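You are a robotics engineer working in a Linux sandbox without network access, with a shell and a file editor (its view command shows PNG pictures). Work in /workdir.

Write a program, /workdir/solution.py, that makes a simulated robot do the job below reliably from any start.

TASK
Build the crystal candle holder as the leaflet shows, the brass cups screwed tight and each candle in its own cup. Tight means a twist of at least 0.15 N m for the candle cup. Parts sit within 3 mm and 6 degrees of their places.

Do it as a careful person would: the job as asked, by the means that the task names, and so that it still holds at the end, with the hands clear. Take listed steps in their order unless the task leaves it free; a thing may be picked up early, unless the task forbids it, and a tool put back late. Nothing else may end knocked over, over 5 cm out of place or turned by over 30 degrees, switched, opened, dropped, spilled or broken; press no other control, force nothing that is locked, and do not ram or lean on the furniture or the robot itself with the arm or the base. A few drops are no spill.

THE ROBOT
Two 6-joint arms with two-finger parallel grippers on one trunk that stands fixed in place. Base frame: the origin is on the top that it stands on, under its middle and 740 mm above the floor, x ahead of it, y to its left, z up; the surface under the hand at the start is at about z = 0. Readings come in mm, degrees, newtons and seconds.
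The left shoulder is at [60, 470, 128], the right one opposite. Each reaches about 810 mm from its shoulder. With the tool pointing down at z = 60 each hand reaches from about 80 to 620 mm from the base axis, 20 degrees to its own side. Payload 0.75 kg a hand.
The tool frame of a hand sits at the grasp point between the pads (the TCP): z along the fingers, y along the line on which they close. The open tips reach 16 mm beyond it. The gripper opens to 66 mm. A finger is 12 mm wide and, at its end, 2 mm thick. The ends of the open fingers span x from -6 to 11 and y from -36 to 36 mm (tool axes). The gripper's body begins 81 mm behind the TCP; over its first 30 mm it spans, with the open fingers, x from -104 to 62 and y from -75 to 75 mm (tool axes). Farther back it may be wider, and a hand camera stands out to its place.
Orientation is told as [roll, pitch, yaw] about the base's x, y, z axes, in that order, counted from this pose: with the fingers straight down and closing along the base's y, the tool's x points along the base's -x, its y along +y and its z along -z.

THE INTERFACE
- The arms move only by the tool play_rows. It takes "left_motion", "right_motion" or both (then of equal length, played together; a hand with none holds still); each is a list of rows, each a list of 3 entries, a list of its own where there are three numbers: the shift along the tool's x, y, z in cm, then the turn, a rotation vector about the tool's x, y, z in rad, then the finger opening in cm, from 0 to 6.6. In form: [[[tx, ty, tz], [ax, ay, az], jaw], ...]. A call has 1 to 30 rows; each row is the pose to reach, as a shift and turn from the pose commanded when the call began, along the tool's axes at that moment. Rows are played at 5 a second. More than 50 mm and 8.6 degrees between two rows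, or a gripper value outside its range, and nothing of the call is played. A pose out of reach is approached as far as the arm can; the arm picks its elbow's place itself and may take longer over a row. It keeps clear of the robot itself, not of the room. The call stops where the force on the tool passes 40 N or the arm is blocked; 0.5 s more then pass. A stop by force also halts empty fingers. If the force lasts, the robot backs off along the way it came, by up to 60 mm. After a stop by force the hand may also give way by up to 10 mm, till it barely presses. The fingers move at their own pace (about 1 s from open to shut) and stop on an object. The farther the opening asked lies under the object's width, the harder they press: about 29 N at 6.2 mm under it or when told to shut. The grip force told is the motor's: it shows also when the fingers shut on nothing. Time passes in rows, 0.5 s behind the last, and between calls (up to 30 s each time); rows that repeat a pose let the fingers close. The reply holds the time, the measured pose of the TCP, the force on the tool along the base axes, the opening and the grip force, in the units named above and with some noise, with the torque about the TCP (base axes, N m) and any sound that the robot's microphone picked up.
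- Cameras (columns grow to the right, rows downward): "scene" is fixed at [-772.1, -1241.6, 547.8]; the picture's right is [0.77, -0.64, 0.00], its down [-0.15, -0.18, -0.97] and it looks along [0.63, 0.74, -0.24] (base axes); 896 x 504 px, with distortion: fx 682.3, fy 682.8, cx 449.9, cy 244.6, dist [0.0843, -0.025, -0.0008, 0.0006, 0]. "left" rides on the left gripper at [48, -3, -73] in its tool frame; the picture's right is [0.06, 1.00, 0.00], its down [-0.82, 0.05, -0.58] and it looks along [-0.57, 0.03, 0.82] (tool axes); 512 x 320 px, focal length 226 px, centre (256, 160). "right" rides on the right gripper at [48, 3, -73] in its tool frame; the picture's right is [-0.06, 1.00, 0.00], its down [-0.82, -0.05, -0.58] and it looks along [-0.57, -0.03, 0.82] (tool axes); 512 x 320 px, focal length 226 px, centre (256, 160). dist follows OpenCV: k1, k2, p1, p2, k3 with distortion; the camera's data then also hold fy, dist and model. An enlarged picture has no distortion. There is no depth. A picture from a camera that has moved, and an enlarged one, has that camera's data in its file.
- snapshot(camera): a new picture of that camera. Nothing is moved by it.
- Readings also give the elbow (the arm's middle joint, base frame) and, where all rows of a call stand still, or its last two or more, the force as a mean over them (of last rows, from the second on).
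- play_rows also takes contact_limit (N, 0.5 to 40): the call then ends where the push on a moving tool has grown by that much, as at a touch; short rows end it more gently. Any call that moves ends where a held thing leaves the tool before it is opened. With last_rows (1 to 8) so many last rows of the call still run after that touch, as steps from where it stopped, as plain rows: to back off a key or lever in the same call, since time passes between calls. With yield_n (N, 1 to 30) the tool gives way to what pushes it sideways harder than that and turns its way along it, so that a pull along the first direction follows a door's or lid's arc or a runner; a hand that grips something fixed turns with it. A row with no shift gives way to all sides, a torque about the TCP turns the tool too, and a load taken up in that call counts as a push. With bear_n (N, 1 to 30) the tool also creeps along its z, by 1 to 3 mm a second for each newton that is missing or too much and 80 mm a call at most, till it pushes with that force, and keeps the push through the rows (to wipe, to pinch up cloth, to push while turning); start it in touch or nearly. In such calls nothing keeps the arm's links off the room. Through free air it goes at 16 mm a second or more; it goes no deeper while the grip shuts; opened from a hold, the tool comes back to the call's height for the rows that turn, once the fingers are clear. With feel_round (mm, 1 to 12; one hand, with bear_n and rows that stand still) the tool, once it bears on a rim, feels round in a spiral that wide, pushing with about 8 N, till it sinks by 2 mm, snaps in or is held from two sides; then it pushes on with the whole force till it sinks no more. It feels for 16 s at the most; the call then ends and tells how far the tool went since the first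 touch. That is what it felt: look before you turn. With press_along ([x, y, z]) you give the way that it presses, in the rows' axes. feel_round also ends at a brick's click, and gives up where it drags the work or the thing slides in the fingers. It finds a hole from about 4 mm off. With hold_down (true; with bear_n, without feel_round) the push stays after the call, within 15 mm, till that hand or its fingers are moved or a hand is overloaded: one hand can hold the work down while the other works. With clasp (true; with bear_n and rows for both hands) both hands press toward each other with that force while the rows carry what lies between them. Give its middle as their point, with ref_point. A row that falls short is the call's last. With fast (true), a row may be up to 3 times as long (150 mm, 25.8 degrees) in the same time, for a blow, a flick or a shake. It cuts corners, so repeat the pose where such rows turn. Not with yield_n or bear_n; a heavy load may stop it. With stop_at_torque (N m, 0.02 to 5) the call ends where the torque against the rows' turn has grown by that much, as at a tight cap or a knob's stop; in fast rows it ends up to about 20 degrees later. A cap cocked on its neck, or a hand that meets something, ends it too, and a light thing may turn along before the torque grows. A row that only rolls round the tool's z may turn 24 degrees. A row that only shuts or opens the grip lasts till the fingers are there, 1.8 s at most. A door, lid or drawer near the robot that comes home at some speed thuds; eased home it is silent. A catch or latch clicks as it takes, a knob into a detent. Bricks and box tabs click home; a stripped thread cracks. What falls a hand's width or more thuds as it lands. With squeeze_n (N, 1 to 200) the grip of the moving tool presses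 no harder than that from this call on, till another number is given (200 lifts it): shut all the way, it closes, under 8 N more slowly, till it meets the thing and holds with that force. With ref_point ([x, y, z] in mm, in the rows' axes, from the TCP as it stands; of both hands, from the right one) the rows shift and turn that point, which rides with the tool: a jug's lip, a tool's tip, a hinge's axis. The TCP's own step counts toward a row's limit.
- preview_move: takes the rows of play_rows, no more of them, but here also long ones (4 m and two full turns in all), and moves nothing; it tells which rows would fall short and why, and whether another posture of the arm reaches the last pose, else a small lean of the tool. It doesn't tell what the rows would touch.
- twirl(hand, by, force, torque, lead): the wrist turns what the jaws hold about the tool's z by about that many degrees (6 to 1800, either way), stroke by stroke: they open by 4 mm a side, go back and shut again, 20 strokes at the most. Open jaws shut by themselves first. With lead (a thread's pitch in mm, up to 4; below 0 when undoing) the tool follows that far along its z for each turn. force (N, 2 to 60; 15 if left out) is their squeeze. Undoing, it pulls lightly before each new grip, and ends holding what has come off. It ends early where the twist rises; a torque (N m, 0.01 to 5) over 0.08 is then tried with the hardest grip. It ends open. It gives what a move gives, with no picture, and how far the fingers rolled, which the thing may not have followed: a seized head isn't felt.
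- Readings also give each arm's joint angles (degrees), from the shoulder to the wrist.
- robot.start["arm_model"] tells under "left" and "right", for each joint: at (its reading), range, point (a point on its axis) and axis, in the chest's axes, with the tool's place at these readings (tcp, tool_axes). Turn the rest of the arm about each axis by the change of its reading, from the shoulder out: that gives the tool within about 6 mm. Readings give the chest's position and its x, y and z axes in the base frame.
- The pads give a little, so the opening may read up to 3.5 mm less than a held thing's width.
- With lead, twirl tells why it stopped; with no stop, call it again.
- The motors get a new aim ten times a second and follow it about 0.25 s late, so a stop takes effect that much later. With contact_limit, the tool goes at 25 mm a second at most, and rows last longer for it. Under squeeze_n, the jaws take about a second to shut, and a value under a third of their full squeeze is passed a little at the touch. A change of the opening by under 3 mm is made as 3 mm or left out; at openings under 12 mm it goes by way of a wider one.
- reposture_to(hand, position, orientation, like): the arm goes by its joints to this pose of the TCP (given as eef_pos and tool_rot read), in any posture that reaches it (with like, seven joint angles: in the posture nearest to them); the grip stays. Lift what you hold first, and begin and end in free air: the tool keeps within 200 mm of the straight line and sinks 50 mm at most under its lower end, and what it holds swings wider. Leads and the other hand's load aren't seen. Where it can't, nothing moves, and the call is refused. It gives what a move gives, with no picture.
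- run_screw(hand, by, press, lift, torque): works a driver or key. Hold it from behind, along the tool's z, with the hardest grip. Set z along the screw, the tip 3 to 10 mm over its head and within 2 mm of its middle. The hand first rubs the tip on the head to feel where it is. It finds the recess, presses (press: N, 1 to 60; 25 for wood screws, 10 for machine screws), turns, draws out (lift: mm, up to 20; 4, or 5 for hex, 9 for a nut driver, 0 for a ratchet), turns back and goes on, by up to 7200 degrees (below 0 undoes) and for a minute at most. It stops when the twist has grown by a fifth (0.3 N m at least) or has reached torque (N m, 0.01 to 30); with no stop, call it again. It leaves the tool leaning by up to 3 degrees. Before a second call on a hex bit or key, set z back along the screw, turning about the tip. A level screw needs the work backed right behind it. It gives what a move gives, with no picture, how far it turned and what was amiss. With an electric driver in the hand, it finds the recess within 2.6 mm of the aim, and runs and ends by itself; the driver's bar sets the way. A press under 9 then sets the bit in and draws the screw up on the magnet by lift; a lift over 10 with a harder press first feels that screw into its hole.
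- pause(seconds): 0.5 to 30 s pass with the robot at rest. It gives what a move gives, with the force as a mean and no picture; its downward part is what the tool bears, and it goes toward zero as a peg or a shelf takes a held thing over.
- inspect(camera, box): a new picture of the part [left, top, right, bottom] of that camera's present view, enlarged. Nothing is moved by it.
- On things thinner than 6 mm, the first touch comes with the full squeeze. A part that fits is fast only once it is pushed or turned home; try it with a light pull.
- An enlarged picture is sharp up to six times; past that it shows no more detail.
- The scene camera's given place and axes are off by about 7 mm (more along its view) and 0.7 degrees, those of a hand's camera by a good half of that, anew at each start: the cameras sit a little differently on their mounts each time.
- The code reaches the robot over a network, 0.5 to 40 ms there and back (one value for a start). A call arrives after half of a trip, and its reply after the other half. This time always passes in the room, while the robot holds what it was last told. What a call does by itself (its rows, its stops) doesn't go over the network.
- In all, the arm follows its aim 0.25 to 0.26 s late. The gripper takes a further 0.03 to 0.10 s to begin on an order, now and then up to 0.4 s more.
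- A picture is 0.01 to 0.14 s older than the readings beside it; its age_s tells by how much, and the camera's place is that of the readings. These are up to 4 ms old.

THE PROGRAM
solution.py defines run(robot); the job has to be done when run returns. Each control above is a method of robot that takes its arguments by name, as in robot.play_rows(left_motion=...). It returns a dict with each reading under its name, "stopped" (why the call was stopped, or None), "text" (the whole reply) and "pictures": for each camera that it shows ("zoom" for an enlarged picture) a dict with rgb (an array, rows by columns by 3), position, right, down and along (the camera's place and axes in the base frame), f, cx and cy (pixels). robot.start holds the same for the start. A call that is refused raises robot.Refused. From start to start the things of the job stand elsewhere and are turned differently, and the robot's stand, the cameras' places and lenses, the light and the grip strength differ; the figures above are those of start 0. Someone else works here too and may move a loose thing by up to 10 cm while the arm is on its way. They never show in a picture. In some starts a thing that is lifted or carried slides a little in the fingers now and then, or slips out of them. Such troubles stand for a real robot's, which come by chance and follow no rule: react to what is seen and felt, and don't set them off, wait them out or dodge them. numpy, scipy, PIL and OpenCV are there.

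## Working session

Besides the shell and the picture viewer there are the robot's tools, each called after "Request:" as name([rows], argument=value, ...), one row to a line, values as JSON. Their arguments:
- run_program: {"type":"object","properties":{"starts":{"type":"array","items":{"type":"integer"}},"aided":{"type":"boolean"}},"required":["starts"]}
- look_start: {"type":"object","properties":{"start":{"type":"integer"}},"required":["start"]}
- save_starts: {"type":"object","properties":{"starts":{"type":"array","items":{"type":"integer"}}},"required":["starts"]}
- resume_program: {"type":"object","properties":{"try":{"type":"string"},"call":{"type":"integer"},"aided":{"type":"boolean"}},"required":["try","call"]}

Start 0 reads:
time_s: 0.0
left_eef_pos: [327.9, 310.5, 307.1]
left_tool_rot: [0.7, 0.9, -0.1]
left_contact_force: [0.4, -0.4, -1.2]
left_wrist_torque: [0.01, 0.0, -0.02]
left_grip_width: 66.0
left_finger_force: 0.1
left_joint angles: [30.9, -6.5, 0.0, 82.3, -0.1, 105.4, 30.7]
left_elbow: [81.0, 456.9, 433.1]
right_eef_pos: [287.5, -19.3, 257.1]
right_tool_rot: [-1.1, 0.6, 0.5]
right_contact_force: [0.8, 0.8, -0.7]
right_wrist_torque: [-0.03, 0.0, -0.03]
right_grip_width: 66.0
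right_finger_force: 0.1
right_joint angles: [63.2, 45.6, 0.0, 11.9, 0.1, 123.8, 62.7]
right_elbow: [175.8, -241.1, 295.0]
chest position: [-0.0, 0.0, 127.9]
chest axes: [[1.0, 0.0004, 0.0], [-0.0004, 1.0, 0.0], [0.0, 0.0, 1.0]]
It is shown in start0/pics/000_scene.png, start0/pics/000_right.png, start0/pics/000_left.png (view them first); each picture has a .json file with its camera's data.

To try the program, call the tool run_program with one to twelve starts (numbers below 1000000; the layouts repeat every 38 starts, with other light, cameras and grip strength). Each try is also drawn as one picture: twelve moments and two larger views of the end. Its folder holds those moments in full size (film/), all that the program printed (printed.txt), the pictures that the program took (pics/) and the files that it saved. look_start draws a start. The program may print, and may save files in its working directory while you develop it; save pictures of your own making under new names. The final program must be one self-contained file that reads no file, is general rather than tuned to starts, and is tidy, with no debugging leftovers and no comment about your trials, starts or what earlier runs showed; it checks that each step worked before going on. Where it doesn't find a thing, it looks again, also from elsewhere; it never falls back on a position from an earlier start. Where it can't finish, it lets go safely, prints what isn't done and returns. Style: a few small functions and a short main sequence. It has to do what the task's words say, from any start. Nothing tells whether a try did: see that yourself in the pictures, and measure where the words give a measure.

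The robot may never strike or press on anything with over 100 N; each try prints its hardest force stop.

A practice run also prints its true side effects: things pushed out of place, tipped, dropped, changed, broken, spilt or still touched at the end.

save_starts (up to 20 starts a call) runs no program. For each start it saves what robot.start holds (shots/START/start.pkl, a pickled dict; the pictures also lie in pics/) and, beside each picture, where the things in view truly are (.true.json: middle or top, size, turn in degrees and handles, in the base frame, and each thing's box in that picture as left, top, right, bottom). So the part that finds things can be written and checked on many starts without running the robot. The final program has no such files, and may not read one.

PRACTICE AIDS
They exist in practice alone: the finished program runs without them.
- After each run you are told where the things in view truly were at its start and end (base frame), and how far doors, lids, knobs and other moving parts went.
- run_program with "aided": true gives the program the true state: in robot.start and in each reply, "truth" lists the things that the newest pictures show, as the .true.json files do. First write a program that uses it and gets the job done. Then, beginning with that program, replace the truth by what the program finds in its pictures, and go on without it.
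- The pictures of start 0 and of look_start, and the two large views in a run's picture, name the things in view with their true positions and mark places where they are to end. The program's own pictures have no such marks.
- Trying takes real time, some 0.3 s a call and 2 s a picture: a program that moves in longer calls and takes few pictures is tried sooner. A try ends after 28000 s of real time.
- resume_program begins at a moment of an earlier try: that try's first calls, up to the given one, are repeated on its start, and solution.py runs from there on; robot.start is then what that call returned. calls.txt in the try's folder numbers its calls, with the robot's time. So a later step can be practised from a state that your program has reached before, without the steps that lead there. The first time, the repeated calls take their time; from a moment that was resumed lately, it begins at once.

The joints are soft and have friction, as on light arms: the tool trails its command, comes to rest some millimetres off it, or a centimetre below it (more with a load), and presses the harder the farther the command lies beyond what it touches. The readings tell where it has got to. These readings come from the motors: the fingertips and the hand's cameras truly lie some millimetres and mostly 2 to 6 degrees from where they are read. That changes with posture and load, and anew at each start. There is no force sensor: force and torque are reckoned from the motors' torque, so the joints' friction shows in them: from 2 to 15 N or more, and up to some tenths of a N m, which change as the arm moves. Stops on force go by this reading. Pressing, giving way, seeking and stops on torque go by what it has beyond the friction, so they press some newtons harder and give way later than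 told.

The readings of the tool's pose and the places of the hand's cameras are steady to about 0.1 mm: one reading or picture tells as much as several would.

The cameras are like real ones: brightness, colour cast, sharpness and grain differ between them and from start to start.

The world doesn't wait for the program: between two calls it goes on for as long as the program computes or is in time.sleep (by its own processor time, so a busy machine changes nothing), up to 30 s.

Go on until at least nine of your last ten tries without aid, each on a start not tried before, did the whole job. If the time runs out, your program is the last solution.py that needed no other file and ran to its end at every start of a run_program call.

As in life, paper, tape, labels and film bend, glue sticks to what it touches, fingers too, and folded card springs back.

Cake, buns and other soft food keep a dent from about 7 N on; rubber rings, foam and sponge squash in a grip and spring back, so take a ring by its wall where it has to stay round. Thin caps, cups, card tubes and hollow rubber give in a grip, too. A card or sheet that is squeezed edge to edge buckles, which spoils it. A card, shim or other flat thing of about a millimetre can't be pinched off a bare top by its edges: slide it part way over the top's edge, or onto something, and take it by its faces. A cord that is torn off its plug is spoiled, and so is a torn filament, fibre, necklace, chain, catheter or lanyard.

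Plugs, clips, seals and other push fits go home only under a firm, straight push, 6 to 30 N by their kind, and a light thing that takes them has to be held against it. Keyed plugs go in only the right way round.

```bash
cd /workdir; ls -laR . | head -60; cat start0/pics/*.json; nproc; python3 --version
```

```text
.:
total 16
drwxr-xr-x  4 agent agent 4096 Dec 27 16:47 .
drwxr-xr-x 22 root  root  4096 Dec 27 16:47 ..
drwxr-xr-x  2 agent agent 4096 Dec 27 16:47 pics
drwxr-xr-x  3 agent agent 4096 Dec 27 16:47 start0

./pics:
total 8
drwxr-xr-x 2 agent agent 4096 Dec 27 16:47 .
drwxr-xr-x 4 agent agent 4096 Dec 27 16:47 ..

./start0:
total 12
drwxr-xr-x 3 agent agent 4096 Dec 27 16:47 .
drwxr-xr-x 4 agent agent 4096 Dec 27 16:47 ..
drwxr-xr-x 2 agent agent 4096 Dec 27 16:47 pics

./start0/pics:
total 1120
drwxr-xr-x 2 agent agent   4096 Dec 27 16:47 .
drwxr-xr-x 3 agent agent   4096 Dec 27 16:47 ..
-rw-r--r-- 1 agent agent    195 Jan  1  1970 000_left.json
-rw-r--r-- 1 agent agent 237464 Jan  1  1970 000_left.png
-rw-r--r-- 1 agent agent    196 Jan  1  1970 000_right.json
-rw-r--r-- 1 agent agent 237812 Jan  1  1970 000_right.png
-rw-r--r-- 1 agent agent    274 Jan  1  1970 000_scene.json
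-rw-r--r-- 1 agent agent 645261 Jan  1  1970 000_scene.png
{"position": [281.4, 307.5, 380.7], "right": [-0.0597, 0.9981, 0.0137], "down": [0.8255, 0.0417, 0.5628], "along": [0.5612, 0.0449, -0.8265], "f": 225.7, "cx": 256.0, "cy": 160.0, "age_s": 0.039}{"position": [240.5, -15.8, 329.8], "right": [0.0496, 0.9986, -0.0182], "down": [0.823, -0.0306, 0.5673], "along": [0.5659, -0.0431, -0.8233], "f": 225.7, "cx": 256.0, "cy": 160.0, "age_s": 0.039}{"position": [-772.1, -1241.6, 547.8], "right": [0.765, -0.6441, 0.0], "down": [-0.1539, -0.1828, -0.971], "along": [0.6254, 0.7428, -0.2389], "f": 682.3, "cx": 449.9, "cy": 244.6, "fy": 682.8, "dist": [0.0843, -0.025, -0.0008, 0.0006, 0], "model": "radial", "age_s": 0.044}2
Python 3.13.15
```

View /workdir/start0/pics/000_scene.png

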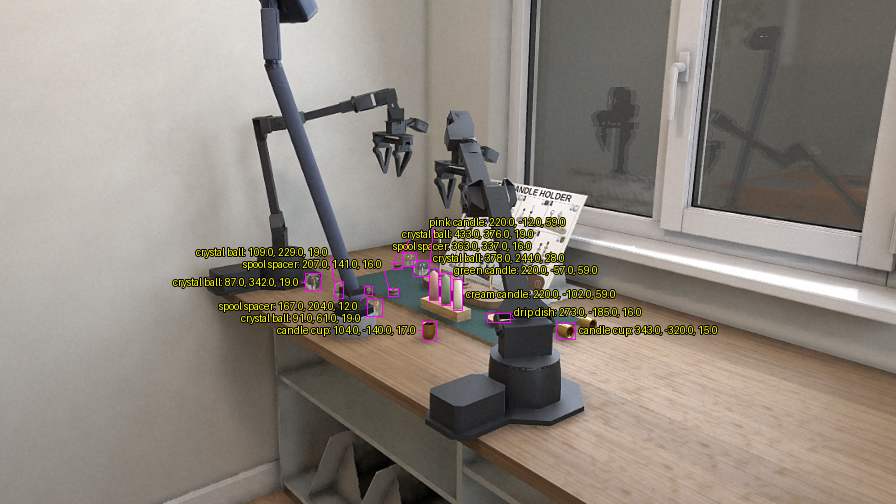

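View /workdir/start0/pics/000_right.png

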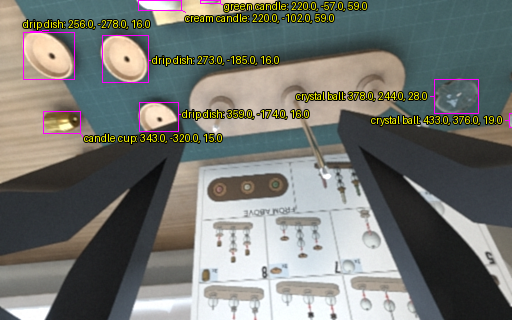

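View /workdir/start0/pics/000_left.png

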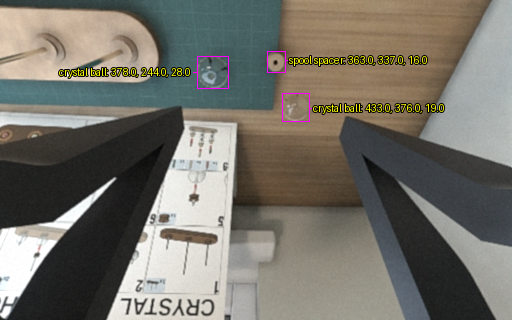

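Request:
save_starts(starts=[0,1,2,3,4,5,6,7,8,9,10,11,12,13,14,15,16,17,18,19])

```text
shots/0: start.pkl, pics/000_scene.true.json, pics/000_right.true.json, pics/000_left.true.json
shots/1: start.pkl, pics/000_scene.true.json, pics/000_right.true.json, pics/000_left.true.json
shots/2: start.pkl, pics/000_scene.true.json, pics/000_right.true.json, pics/000_left.true.json
shots/3: start.pkl, pics/000_scene.true.json, pics/000_right.true.json, pics/000_left.true.json
shots/4: start.pkl, pics/000_scene.true.json, pics/000_right.true.json, pics/000_left.true.json
shots/5: start.pkl, pics/000_scene.true.json, pics/000_right.true.json, pics/000_left.true.json
shots/6: start.pkl, pics/000_scene.true.json, pics/000_right.true.json, pics/000_left.true.json
shots/7: start.pkl, pics/000_scene.true.json, pics/000_right.true.json, pics/000_left.true.json
shots/8: start.pkl, pics/000_scene.true.json, pics/000_right.true.json, pics/000_left.true.json
shots/9: start.pkl, pics/000_scene.true.json, pics/000_right.true.json, pics/000_left.true.json
shots/10: start.pkl, pics/000_scene.true.json, pics/000_right.true.json, pics/000_left.true.json
shots/11: start.pkl, pics/000_scene.true.json, pics/000_right.true.json, pics/000_left.true.json
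shots/12: start.pkl, pics/000_scene.true.json, pics/000_right.true.json, pics/000_left.true.json
shots/13: start.pkl, pics/000_scene.true.json, pics/000_right.true.json, pics/000_left.true.json
shots/14: start.pkl, pics/000_scene.true.json, pics/000_right.true.json, pics/000_left.true.json
shots/15: start.pkl, pics/000_scene.true.json, pics/000_right.true.json, pics/000_left.true.json
shots/16: start.pkl, pics/000_scene.true.json, pics/000_right.true.json, pics/000_left.true.json
shots/17: start.pkl, pics/000_scene.true.json, pics/000_right.true.json, pics/000_left.true.json
shots/18: start.pkl, pics/000_scene.true.json, pics/000_right.true.json, pics/000_left.true.json
shots/19: start.pkl, pics/000_scene.true.json, pics/000_right.true.json, pics/000_left.true.json
```

Request:
look_start(start=1)

```text
time_s: 0.0
left_eef_pos: [377.1, 280.9, 248.6]
left_tool_rot: [0.6, 1.0, -0.1]
left_contact_force: [-0.2, 0.6, 0.3]
left_wrist_torque: [0.0, 0.04, -0.01]
left_grip_width: 66.0
left_finger_force: 0.1
left_joint angles: [30.8, 2.9, 0.0, 82.6, 0.0, 95.7, 30.6]
left_elbow: [124.1, 432.1, 425.1]
right_eef_pos: [347.8, -52.6, 222.2]
right_tool_rot: [-1.1, 0.9, 0.5]
right_contact_force: [-0.3, -0.7, -0.5]
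right_wrist_torque: [0.04, -0.02, 0.01]
right_grip_width: 66.0
right_finger_force: 0.0
right_joint angles: [55.4, 36.0, 0.0, 37.3, 0.1, 108.1, 54.8]
right_elbow: [188.1, -285.1, 335.9]
chest position: [-0.0, -0.1, 127.9]
chest axes: [[1.0, 0.0004, 0.0], [-0.0004, 1.0, 0.0], [0.0, 0.0, 1.0]]
pictures: runs/002_start1/pics/000_scene.png, runs/002_start1/pics/000_right.png, runs/002_start1/pics/000_left.png
```

```bash
cd /workdir; ls shots/0 shots/0/pics; for c in scene right left; do echo $c; cat shots/0/pics/000_$c.true.json; echo; done; python3 -c "
import pickle
s=pickle.load(open('shots/0/start.pkl','rb'))
for k,v in s.items():
    if k=='pictures':
        for c,p in v.items(): print(c,{a:(b if a!='rgb' else b.shape) for a,b in p.items()})
    else: print(k,':',v)
"; pip list 2>/dev/null
```

```text
shots/0:
pics
start.pkl

shots/0/pics:
000_left.json
000_left.png
000_left.true.json
000_right.json
000_right.png
000_right.true.json
000_scene.json
000_scene.png
000_scene.true.json
scene
{"time_s": 0.0, "things": [{"name": "crystal ball", "centre": [378.0, 244.0, 28.0], "size": [45.0, 45.0, 38.0], "yaw": 121.0, "tilt": 0, "foot_top_z": [9.0, 47.0], "box": [413, 260, 429, 276]}, {"name": "spool spacer", "centre": [167.0, 204.0, 12.0], "size": [26.0, 26.0, 14.0], "yaw": -165.0, "tilt": 33, "foot_top_z": [-2.0, 26.0], "box": [364, 286, 372, 295]}, {"name": "crystal ball", "centre": [91.0, 61.0, 19.0], "size": [45.0, 45.0, 38.0], "yaw": -144.0, "tilt": 0, "foot_top_z": [0.0, 38.0], "box": [367, 299, 382, 316]}, {"name": "drip dish", "centre": [273.0, -185.0, 16.0], "size": [54.0, 54.0, 14.0], "yaw": -32.0, "tilt": 0, "foot_top_z": [9.0, 23.0], "box": [487, 313, 510, 322]}, {"name": "green candle", "centre": [220.0, -57.0, 59.0], "size": [21.0, 21.0, 90.0], "yaw": -90.0, "tilt":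 0, "foot_top_z": [14.0, 104.0], "box": [441, 272, 450, 305]}, {"name": "spool spacer", "centre": [207.0, 141.0, 16.0], "size": [26.0, 26.0, 14.0], "yaw": -25.0, "tilt": 0, "foot_top_z": [9.0, 23.0], "box": [388, 288, 398, 296]}, {"name": "crystal ball", "centre": [109.0, 229.0, 19.0], "size": [45.0, 45.0, 38.0], "yaw": 178.0, "tilt": 0, "foot_top_z": [0.0, 38.0], "box": [334, 281, 343, 298]}, {"name": "spool spacer", "centre": [363.0, 337.0, 16.0], "size": [26.0, 26.0, 14.0], "yaw": 49.0, "tilt": 0, "foot_top_z": [9.0, 23.0], "box": [393, 263, 402, 269]}, {"name": "crystal ball", "centre": [87.0, 342.0, 19.0], "size": [45.0, 45.0, 38.0], "yaw": -40.0, "tilt": 0, "foot_top_z": [0.0, 38.0], "box": [305, 273, 321, 290]}, {"name": "drip dish", "centre": [256.0, -278.0, 16.0], "size": [54.0, 54.0, 14.0], "yaw": 173.0, "tilt": 0, "foot_top_z": [9.0, 23.0]}, {"name": "cream candle", "centre": [220.0, -102.0, 59.0], "size": [21.0, 21.0, 90.0], "yaw": -90.0, "tilt": 0, "foot_top_z": [14.0, 104.0], "box": [453, 279, 462, 310]}, {"name": "crystal ball", "centre": [433.0, 376.0, 19.0], "size": [45.0, 45.0, 38.0], "yaw": -125.0, "tilt": 0, "foot_top_z": [0.0, 38.0], "box": [402, 252, 416, 266]}, {"name": "drip dish", "centre": [359.0, -174.0, 16.0], "size": [54.0, 54.0, 14.0], "yaw": -83.0, "tilt": 0, "foot_top_z": [9.0, 23.0]}, {"name": "pink candle", "centre": [220.0, -12.0, 59.0], "size": [21.0, 21.0, 90.0], "yaw": -90.0, "tilt": 0, "foot_top_z": [14.0, 104.0], "box": [429, 268, 438, 300]}, {"name": "candle cup", "centre": [104.0, -140.0, 17.0], "size": [30.0, 30.0, 34.0], "yaw": -51.0, "tilt": 0, "foot_top_z": [0.0, 34.0], "box": [422, 321, 436, 340]}, {"name": "candle cup", "centre": [343.0, -320.0, 15.0], "size": [30.0, 30.0, 34.0], "yaw": 178.0, "tilt": 90, "foot_top_z": [-5.0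, 35.0], "box": [556, 323, 575, 339]}]}
right
{"time_s": 0.0, "things": [{"name": "crystal ball", "centre": [378.0, 244.0, 28.0], "size": [45.0, 45.0, 38.0], "yaw": 121.0, "tilt": 0, "foot_top_z": [9.0, 47.0], "box": [434, 79, 478, 113]}, {"name": "spool spacer", "centre": [167.0, 204.0, 12.0], "size": [26.0, 26.0, 14.0], "yaw": -165.0, "tilt": 33, "foot_top_z": [-2.0, 26.0]}, {"name": "crystal ball", "centre": [91.0, 61.0, 19.0], "size": [45.0, 45.0, 38.0], "yaw": -144.0, "tilt": 0, "foot_top_z": [0.0, 38.0]}, {"name": "drip dish", "centre": [273.0, -185.0, 16.0], "size": [54.0, 54.0, 14.0], "yaw": -32.0, "tilt": 0, "foot_top_z": [9.0, 23.0], "box": [102, 35, 148, 82]}, {"name": "green candle", "centre": [220.0, -57.0, 59.0], "size": [21.0, 21.0, 90.0], "yaw": -90.0, "tilt": 0, "foot_top_z": [14.0, 104.0], "box": [200, 0, 220, 3]}, {"name": "spool spacer", "centre": [207.0, 141.0, 16.0], "size": [26.0, 26.0, 14.0], "yaw": -25.0, "tilt": 0, "foot_top_z": [9.0, 23.0]}, {"name": "crystal ball", "centre": [109.0, 229.0, 19.0], "size": [45.0, 45.0, 38.0], "yaw": 178.0, "tilt": 0, "foot_top_z": [0.0, 38.0]}, {"name": "spool spacer", "centre": [363.0, 337.0, 16.0], "size": [26.0, 26.0, 14.0], "yaw": 49.0, "tilt": 0, "foot_top_z": [9.0, 23.0]}, {"name": "crystal ball", "centre": [87.0, 342.0, 19.0], "size": [45.0, 45.0, 38.0], "yaw": -40.0, "tilt": 0, "foot_top_z": [0.0, 38.0]}, {"name": "drip dish", "centre": [256.0, -278.0, 16.0], "size": [54.0, 54.0, 14.0], "yaw": 173.0, "tilt": 0, "foot_top_z": [9.0, 23.0], "box": [23, 32, 74, 79]}, {"name": "cream candle", "centre": [220.0, -102.0, 59.0], "size": [21.0, 21.0, 90.0], "yaw": -90.0, "tilt": 0, "foot_top_z": [14.0, 104.0], "box": [138, 0, 181, 10]}, {"name": "crystal ball", "centre": [433.0, 376.0, 19.0], "size": [45.0, 45.0,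 38.0], "yaw": -125.0, "tilt": 0, "foot_top_z": [0.0, 38.0], "box": [509, 113, 512, 127]}, {"name": "drip dish", "centre": [359.0, -174.0, 16.0], "size": [54.0, 54.0, 14.0], "yaw": -83.0, "tilt": 0, "foot_top_z": [9.0, 23.0], "box": [139, 102, 178, 131]}, {"name": "pink candle", "centre": [220.0, -12.0, 59.0], "size": [21.0, 21.0, 90.0], "yaw": -90.0, "tilt": 0, "foot_top_z": [14.0, 104.0]}, {"name": "candle cup", "centre": [104.0, -140.0, 17.0], "size": [30.0, 30.0, 34.0], "yaw": -51.0, "tilt": 0, "foot_top_z": [0.0, 34.0]}, {"name": "candle cup", "centre": [343.0, -320.0, 15.0], "size": [30.0, 30.0, 34.0], "yaw": 178.0, "tilt": 90, "foot_top_z": [-5.0, 35.0], "box": [43, 111, 80, 133]}]}
left
{"time_s": 0.0, "things": [{"name": "crystal ball", "centre": [378.0, 244.0, 28.0], "size": [45.0, 45.0, 38.0], "yaw": 121.0, "tilt": 0, "foot_top_z": [9.0, 47.0], "box": [197, 56, 228, 88]}, {"name": "spool spacer", "centre": [167.0, 204.0, 12.0], "size": [26.0, 26.0, 14.0], "yaw": -165.0, "tilt": 33, "foot_top_z": [-2.0, 26.0]}, {"name": "crystal ball", "centre": [91.0, 61.0, 19.0], "size": [45.0, 45.0, 38.0], "yaw": -144.0, "tilt": 0, "foot_top_z": [0.0, 38.0]}, {"name": "drip dish", "centre": [273.0, -185.0, 16.0], "size": [54.0, 54.0, 14.0], "yaw": -32.0, "tilt": 0, "foot_top_z": [9.0, 23.0]}, {"name": "green candle", "centre": [220.0, -57.0, 59.0], "size": [21.0, 21.0, 90.0], "yaw": -90.0, "tilt": 0, "foot_top_z": [14.0, 104.0]}, {"name": "spool spacer", "centre": [207.0, 141.0, 16.0], "size": [26.0, 26.0, 14.0], "yaw": -25.0, "tilt": 0, "foot_top_z": [9.0, 23.0]}, {"name": "crystal ball", "centre": [109.0, 229.0, 19.0], "size": [45.0, 45.0, 38.0], "yaw": 178.0, "tilt": 0, "foot_top_z": [0.0, 38.0]}, {"name": "spool spacer", "centre": [363.0, 337.0, 16.0], "size": [26.0, 26.0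, 14.0], "yaw": 49.0, "tilt": 0, "foot_top_z": [9.0, 23.0], "box": [267, 51, 285, 72]}, {"name": "crystal ball", "centre": [87.0, 342.0, 19.0], "size": [45.0, 45.0, 38.0], "yaw": -40.0, "tilt": 0, "foot_top_z": [0.0, 38.0]}, {"name": "drip dish", "centre": [256.0, -278.0, 16.0], "size": [54.0, 54.0, 14.0], "yaw": 173.0, "tilt": 0, "foot_top_z": [9.0, 23.0]}, {"name": "cream candle", "centre": [220.0, -102.0, 59.0], "size": [21.0, 21.0, 90.0], "yaw": -90.0, "tilt": 0, "foot_top_z": [14.0, 104.0]}, {"name": "crystal ball", "centre": [433.0, 376.0, 19.0], "size": [45.0, 45.0, 38.0], "yaw": -125.0, "tilt": 0, "foot_top_z": [0.0, 38.0], "box": [282, 93, 309, 121]}, {"name": "drip dish", "centre": [359.0, -174.0, 16.0], "size": [54.0, 54.0, 14.0], "yaw": -83.0, "tilt": 0, "foot_top_z": [9.0, 23.0]}, {"name": "pink candle", "centre": [220.0, -12.0, 59.0], "size": [21.0, 21.0, 90.0], "yaw": -90.0, "tilt": 0, "foot_top_z": [14.0, 104.0]}, {"name": "candle cup", "centre": [104.0, -140.0, 17.0], "size": [30.0, 30.0, 34.0], "yaw": -51.0, "tilt": 0, "foot_top_z": [0.0, 34.0]}, {"name": "candle cup", "centre": [343.0, -320.0, 15.0], "size": [30.0, 30.0, 34.0], "yaw": 178.0, "tilt": 90, "foot_top_z": [-5.0, 35.0]}]}
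stopped : None
text : time_s: 0.0
left_eef_pos: [327.9, 310.5, 307.1]
left_tool_rot: [0.7, 0.9, -0.1]
left_contact_force: [0.4, -0.4, -1.2]
left_wrist_torque: [0.01, 0.0, -0.02]
left_grip_width: 66.0
left_finger_force: 0.1
left_joint angles: [30.9, -6.5, 0.0, 82.3, -0.1, 105.4, 30.7]
left_elbow: [81.0, 456.9, 433.1]
right_eef_pos: [287.5, -19.3, 257.1]
right_tool_rot: [-1.1, 0.6, 0.5]
right_contact_force: [0.8, 0.8, -0.7]
right_wrist_torque: [-0.03, 0.0, -0.03]
right_grip_width: 66.0
right_finger_force: 0.1
right_joint angles: [63.2, 45.6, 0.0, 11.9, 0.1, 123.8, 62.7]
right_elbow: [175.8, -241.1, 295.0]
chest position: [-0.0, 0.0, 127.9]
chest axes: [[1.0, 0.0004, 0.0], [-0.0004, 1.0, 0.0], [0.0, 0.0, 1.0]]
time_s : 0.0
left_eef_pos : [327.9, 310.5, 307.1]
left_tool_rot : [0.7, 0.9, -0.1]
left_contact_force : [0.4, -0.4, -1.2]
left_wrist_torque : [0.01, 0.0, -0.02]
left_grip_width : 66.0
left_finger_force : 0.1
left_joint angles : [30.9, -6.5, 0.0, 82.3, -0.1, 105.4, 30.7]
left_elbow : [81.0, 456.9, 433.1]
right_eef_pos : [287.5, -19.3, 257.1]
right_tool_rot : [-1.1, 0.6, 0.5]
right_contact_force : [0.8, 0.8, -0.7]
right_wrist_torque : [-0.03, 0.0, -0.03]
right_grip_width : 66.0
right_finger_force : 0.1
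right_joint angles : [63.2, 45.6, 0.0, 11.9, 0.1, 123.8, 62.7]
right_elbow : [175.8, -241.1, 295.0]
chest position : [-0.0, 0.0, 127.9]
chest axes : [[1.0, 0.0004, 0.0], [-0.0004, 1.0, 0.0], [0.0, 0.0, 1.0]]
scene {'position': array([ -772.1, -1241.6,   547.8]), 'right': array([ 0.765 , -0.6441,  0.    ]), 'down': array([-0.1539, -0.1828, -0.971 ]), 'along': array([ 0.6254,  0.7428, -0.2389]), 'f': 682.3, 'cx': 449.9, 'cy': 244.6, 'fy': 682.8, 'dist': array([ 0.0843, -0.025 , -0.0008,  0.0006,  0.    ]), 'model': 'radial', 'age_s': 0.044, 'rgb': (504, 896, 3)}
right {'position': array([240.5, -15.8, 329.8]), 'right': array([ 0.0496,  0.9986, -0.0182]), 'down': array([ 0.823 , -0.0306,  0.5673]), 'along': array([ 0.5659, -0.0431, -0.8233]), 'f': 225.7, 'cx': 256.0, 'cy': 160.0, 'age_s': 0.039, 'rgb': (320, 512, 3)}
left {'position': array([281.4, 307.5, 380.7]), 'right': array([-0.0597,  0.9981,  0.0137]), 'down': array([0.8255, 0.0417, 0.5628]), 'along': array([ 0.5612,  0.0449, -0.8265]), 'f': 225.7, 'cx': 256.0, 'cy': 160.0, 'age_s': 0.039, 'rgb': (320, 512, 3)}
arm_model : {'left': {'at': [30.88, -6.54, 0.0, 82.28, -0.1, 105.38, 30.73], 'range': [[-175.0, 175.0], [-104.0, 70.0], [0.0, 0.0], [2.0, 178.0], [-175.0, 175.0], [-105.0, 126.0], [-175.0, 175.0]], 'point': [[60.0, 470.0, -48.0], [60.0, 470.0, 0.0], [60.0, 470.0, 0.0], [81.4, 457.2, 304.9], [247.8, 357.7, 354.1], [331.0, 308.0, 378.8], [329.3, 309.2, 274.0]], 'axis': [[0.0, 0.0, -1.0], [0.5132, 0.8583, 0.0], [0.0, 0.0, 0.0], [0.5132, 0.8583, 0.0], [-0.8318, 0.4974, -0.2463], [0.5128, 0.8585, 0.0017], [0.0159, -0.0115, 0.9998]], 'slides': [False, False, False, False, False, False, False], 'tcp': [327.9, 310.3, 179.0], 'tool_axes': [[-0.9999, 0.0013, 0.0151], [0.0015, 0.9999, 0.0114], [-0.0151, 0.0115, -0.9998]]},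 'right': {'at': [63.2, 45.6, 0.0, 11.87, 0.05, 123.8, 62.7], 'range': [[-175.0, 175.0], [-104.0, 70.0], [0.0, 0.0], [2.0, 178.0], [-175.0, 175.0], [-105.0, 126.0], [-175.0, 175.0]], 'point': [[60.0, -470.0, -48.0], [60.0, -470.0, 0.0], [60.0, -470.0, 0.0], [175.4, -241.5, 167.4], [251.5, -91.0, 274.9], [289.5, -15.7, 328.7], [288.4, -17.8, 224.0]], 'axis': [[0.0, 0.0, 1.0], [-0.8926, 0.4509, 0.0], [0.0, 0.0, 0.0], [-0.8926, 0.4509, 0.0], [0.3802, 0.7526, 0.5377], [-0.8928, 0.4504, 0.0008], [-0.0107, -0.0194, -0.9998]], 'slides': [False, False, False, False, False, False, False], 'tcp': [287.4, -19.6, 129.0], 'tool_axes': [[-0.9999, -0.0084, 0.0101], [-0.0086, 0.9998, -0.0193], [-0.0099, -0.0194, -0.9998]]}}
```

View /workdir/runs/002_start1/pics/000_scene.png

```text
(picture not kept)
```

Request:
save_starts(starts=[20,21,22,23,24,25,26,27,28,29,30,31,32,33,34,35,36,37])

```text
shots/20: start.pkl, pics/000_scene.true.json, pics/000_right.true.json, pics/000_left.true.json
shots/21: start.pkl, pics/000_scene.true.json, pics/000_right.true.json, pics/000_left.true.json
shots/22: start.pkl, pics/000_scene.true.json, pics/000_right.true.json, pics/000_left.true.json
shots/23: start.pkl, pics/000_scene.true.json, pics/000_right.true.json, pics/000_left.true.json
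shots/24: start.pkl, pics/000_scene.true.json, pics/000_right.true.json, pics/000_left.true.json
shots/25: start.pkl, pics/000_scene.true.json, pics/000_right.true.json, pics/000_left.true.json
shots/26: start.pkl, pics/000_scene.true.json, pics/000_right.true.json, pics/000_left.true.json
shots/27: start.pkl, pics/000_scene.true.json, pics/000_right.true.json, pics/000_left.true.json
shots/28: start.pkl, pics/000_scene.true.json, pics/000_right.true.json, pics/000_left.true.json
shots/29: start.pkl, pics/000_scene.true.json, pics/000_right.true.json, pics/000_left.true.json
shots/30: start.pkl, pics/000_scene.true.json, pics/000_right.true.json, pics/000_left.true.json
shots/31: start.pkl, pics/000_scene.true.json, pics/000_right.true.json, pics/000_left.true.json
shots/32: start.pkl, pics/000_scene.true.json, pics/000_right.true.json, pics/000_left.true.json
shots/33: start.pkl, pics/000_scene.true.json, pics/000_right.true.json, pics/000_left.true.json
shots/34: start.pkl, pics/000_scene.true.json, pics/000_right.true.json, pics/000_left.true.json
shots/35: start.pkl, pics/000_scene.true.json, pics/000_right.true.json, pics/000_left.true.json
shots/36: start.pkl, pics/000_scene.true.json, pics/000_right.true.json, pics/000_left.true.json
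shots/37: start.pkl, pics/000_scene.true.json, pics/000_right.true.json, pics/000_left.true.json
```

```bash
cd /workdir; mkdir -p v; cat > montage.py <<'E'
import sys,cv2,numpy as np
def montage(files,out,cols=3,w=None,labels=None):
    ims=[cv2.imread(f) if isinstance(f,str) else f for f in files]
    if w: ims=[cv2.resize(i,(w,int(i.shape[0]*w/i.shape[1])),interpolation=cv2.INTER_AREA if w<i.shape[1] else cv2.INTER_CUBIC) for i in ims]
    H=max(i.shape[0] for i in ims);W=max(i.shape[1] for i in ims)
    rows=(len(ims)+cols-1)//cols
    M=np.zeros((rows*H,cols*W,3),np.uint8)
    for k,i in enumerate(ims):
        M[k//cols*H:k//cols*H+i.shape[0],k%cols*W:k%cols*W+i.shape[1]]=i
        if labels: cv2.putText(M,str(labels[k]),(k%cols*W+4,k//cols*H+16),0,0.5,(0,0,255),1,cv2.LINE_AA)
    cv2.imwrite(out,M)
E
python3 -c "
from montage import *
montage([f'shots/{i}/pics/000_scene.png' for i in range(12)],'v/m.png',3,640,list(range(12)))
"
python3 -c "
import pickle
for i in range(20):
    s=pickle.load(open(f'shots/{i}/start.pkl','rb'))
    p=s['pictures']['scene']
    print(i,p['position'],p['along'],p['f'],s['left_eef_pos'],s['right_eef_pos'],s['chest position'],s['pictures']['left']['f'],s['arm_model']['left']['point'][1],s['arm_model']['right']['point'][1])
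"; python3 -c "import cv2,scipy,numpy,PIL;print(cv2.__version__,scipy.__version__,numpy.__version__)"; python3 -c "import torch"; python3 -c "import sklearn"; python3 -c "import matplotlib"; which gcc g++ cc; free -g
```

```text
0 [ -772.1 -1241.6   547.8] [ 0.6254  0.7428 -0.2389] 682.3 [327.9, 310.5, 307.1] [287.5, -19.3, 257.1] [-0.0, 0.0, 127.9] 225.7 [60.0, 470.0, 0.0] [60.0, -470.0, 0.0]
1 [-164.7  147.2 1466.5] [ 0.2313 -0.0337 -0.9723] 682.3 [377.1, 280.9, 248.6] [347.8, -52.6, 222.2] [-0.0, -0.1, 127.9] 225.7 [60.0, 470.0, 0.0] [60.0, -470.0, 0.0]
2 [-389.4 -737.9  447.7] [ 0.6348  0.7143 -0.2946] 655.7 [349.5, 402.3, 277.6] [394.5, -469.8, 202.3] [0.1, 0.1, 128.1] 225.7 [60.0, 470.0, 0.0] [60.0, -470.0, 0.0]
3 [-497.7 -554.2  451.5] [ 0.7202  0.5956 -0.3557] 682.3 [322.9, 265.8, 256.2] [287.0, 3.8, 227.1] [0.0, -0.1, 128.1] 225.7 [60.0, 470.0, 0.0] [60.0, -470.0, 0.0]
4 [-431.7 -740.9  418.1] [ 0.6685  0.7016 -0.2466] 680.1 [312.9, 473.1, 312.9] [394.6, -469.9, 202.1] [0.1, -0.0, 128.1] 225.7 [60.0, 470.0, 0.0] [60.0, -470.0, 0.0]
5 [ -28.1 -114.2 1068.3] [ 0.3339  0.1236 -0.9345] 652.5 [360.3, 316.1, 265.2] [395.0, -470.4, 202.5] [-0.1, 0.2, 128.2] 225.7 [60.0, 470.0, 0.0] [60.0, -470.0, 0.0]
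6 [  32.  -741.2  452.5] [ 0.3628  0.8578 -0.364 ] 682.3 [339.5, 244.5, 268.4] [286.6, -9.1, 222.2] [-0.5, -0.0, 128.0] 225.7 [60.0, 470.0, 0.0] [60.0, -470.0, 0.0]
7 [ -175.7 -1389.7   791.9] [ 0.2301  0.8861 -0.4024] 682.3 [300.9, 187.6, 280.6] [286.2, -21.6, 222.5] [0.2, -0.2, 128.0] 225.7 [60.0, 470.0, 0.0] [60.0, -470.0, 0.0]
8 [ -26.3 -209.8 1141.3] [ 0.2859  0.2526 -0.9244] 650.8 [284.8, 210.9, 282.0] [348.5, -44.9, 222.2] [0.0, -0.0, 128.0] 225.7 [60.0, 470.0, 0.0] [60.0, -470.0, 0.0]
9 [-119.8   11.4 1098. ] [ 0.3777  0.0919 -0.9214] 547.0 [342.4, 321.4, 280.6] [287.0, -13.7, 223.0] [0.0, 0.1, 128.0] 225.7 [60.0, 470.0, 0.0] [60.0, -470.0, 0.0]
10 [-436.  -692.6  402.3] [ 0.571   0.7658 -0.296 ] 682.3 [360.7, 301.1, 225.6] [350.2, -34.8, 222.2] [-0.1, 0.0, 128.0] 225.7 [60.0, 470.0, 0.0] [60.0, -470.0, 0.0]
11 [-431.5 -542.8  318.3] [ 0.7463  0.6295 -0.2164] 682.3 [377.9, 355.1, 284.3] [286.0, -16.8, 222.8] [-0.0, -0.1, 128.0] 225.7 [60.0, 470.0, 0.0] [60.0, -470.0, 0.0]
12 [-615.6 -878.8  568.9] [ 0.6046  0.7158 -0.3495] 682.3 [323.8, 265.6, 250.5] [286.3, -16.2, 222.5] [0.1, -0.1, 128.1] 225.7 [60.0, 470.0, 0.0] [60.0, -470.0, 0.0]
13 [ -78.7 -132.9 1102.1] [ 0.303   0.1268 -0.9445] 679.9 [298.9, 360.2, 288.1] [394.8, -469.8, 202.2] [0.0, 0.1, 128.2] 225.7 [60.0, 470.0, 0.0] [60.0, -470.0, 0.0]
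14 [ -797.  -1739.4   638.9] [ 0.5096  0.8317 -0.2206] 682.3 [340.6, 362.8, 291.6] [287.5, 3.0, 222.4] [-0.1, -0.0, 127.8] 225.7 [60.0, 470.0, 0.0] [60.0, -470.0, 0.0]
15 [-347.4 -730.   374.2] [ 0.6701  0.7083 -0.2221] 682.3 [319.1, 392.6, 260.6] [394.5, -469.9, 202.2] [0.1, -0.0, 127.9] 225.7 [60.0, 470.0, 0.0] [60.0, -470.0, 0.0]
16 [ -49.   -85.1 1093.7] [ 0.2899  0.1027 -0.9515] 652.0 [350.0, 423.4, 268.6] [394.6, -470.8, 201.9] [-0.2, -0.1, 127.9] 225.7 [60.0, 470.0, 0.0] [60.0, -470.0, 0.0]
17 [ -661.5 -1723.7  1066.8] [ 0.4017  0.811  -0.4254] 682.3 [318.4, 329.5, 226.2] [285.2, -24.9, 222.6] [-0.0, -0.1, 128.0] 225.7 [60.0, 470.0, 0.0] [60.0, -470.0, 0.0]
18 [  39.1 -867.5  491.5] [ 0.3461  0.8232 -0.4501] 682.3 [343.0, 459.2, 334.4] [394.8, -470.1, 202.4] [-0.0, -0.0, 127.8] 225.7 [60.0, 470.0, 0.0] [60.0, -470.0, 0.0]
19 [-303.7 -653.3  496.4] [ 0.4932  0.7602 -0.423 ] 660.7 [276.8, 221.5, 299.0] [286.9, -12.2, 222.9] [-0.0, 0.1, 128.0] 225.7 [60.0, 470.0, 0.0] [60.0, -470.0, 0.0]
4.12.0 1.16.1 2.3.5
               total        used        free      shared  buff/cache   available
Mem:               3           0           3           0           0           3
Swap:              0           0           0Traceback (most recent call last):
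  File "<string>", line 1, in <module>
    import torch
ModuleNotFoundError: No module named 'torch'
Traceback (most recent call last):
  File "<string>", line 1, in <module>
    import sklearn
ModuleNotFoundError: No module named 'sklearn'
Traceback (most recent call last):
  File "<string>", line 1, in <module>
    import matplotlib
ModuleNotFoundError: No module named 'matplotlib'
which: no gcc in (/usr/local/sbin:/usr/local/bin:/usr/sbin:/usr/bin:/sbin:/bin)
which: no g++ in (/usr/local/sbin:/usr/local/bin:/usr/sbin:/usr/bin:/sbin:/bin)
which: no cc in (/usr/local/sbin:/usr/local/bin:/usr/sbin:/usr/bin:/sbin:/bin)
```

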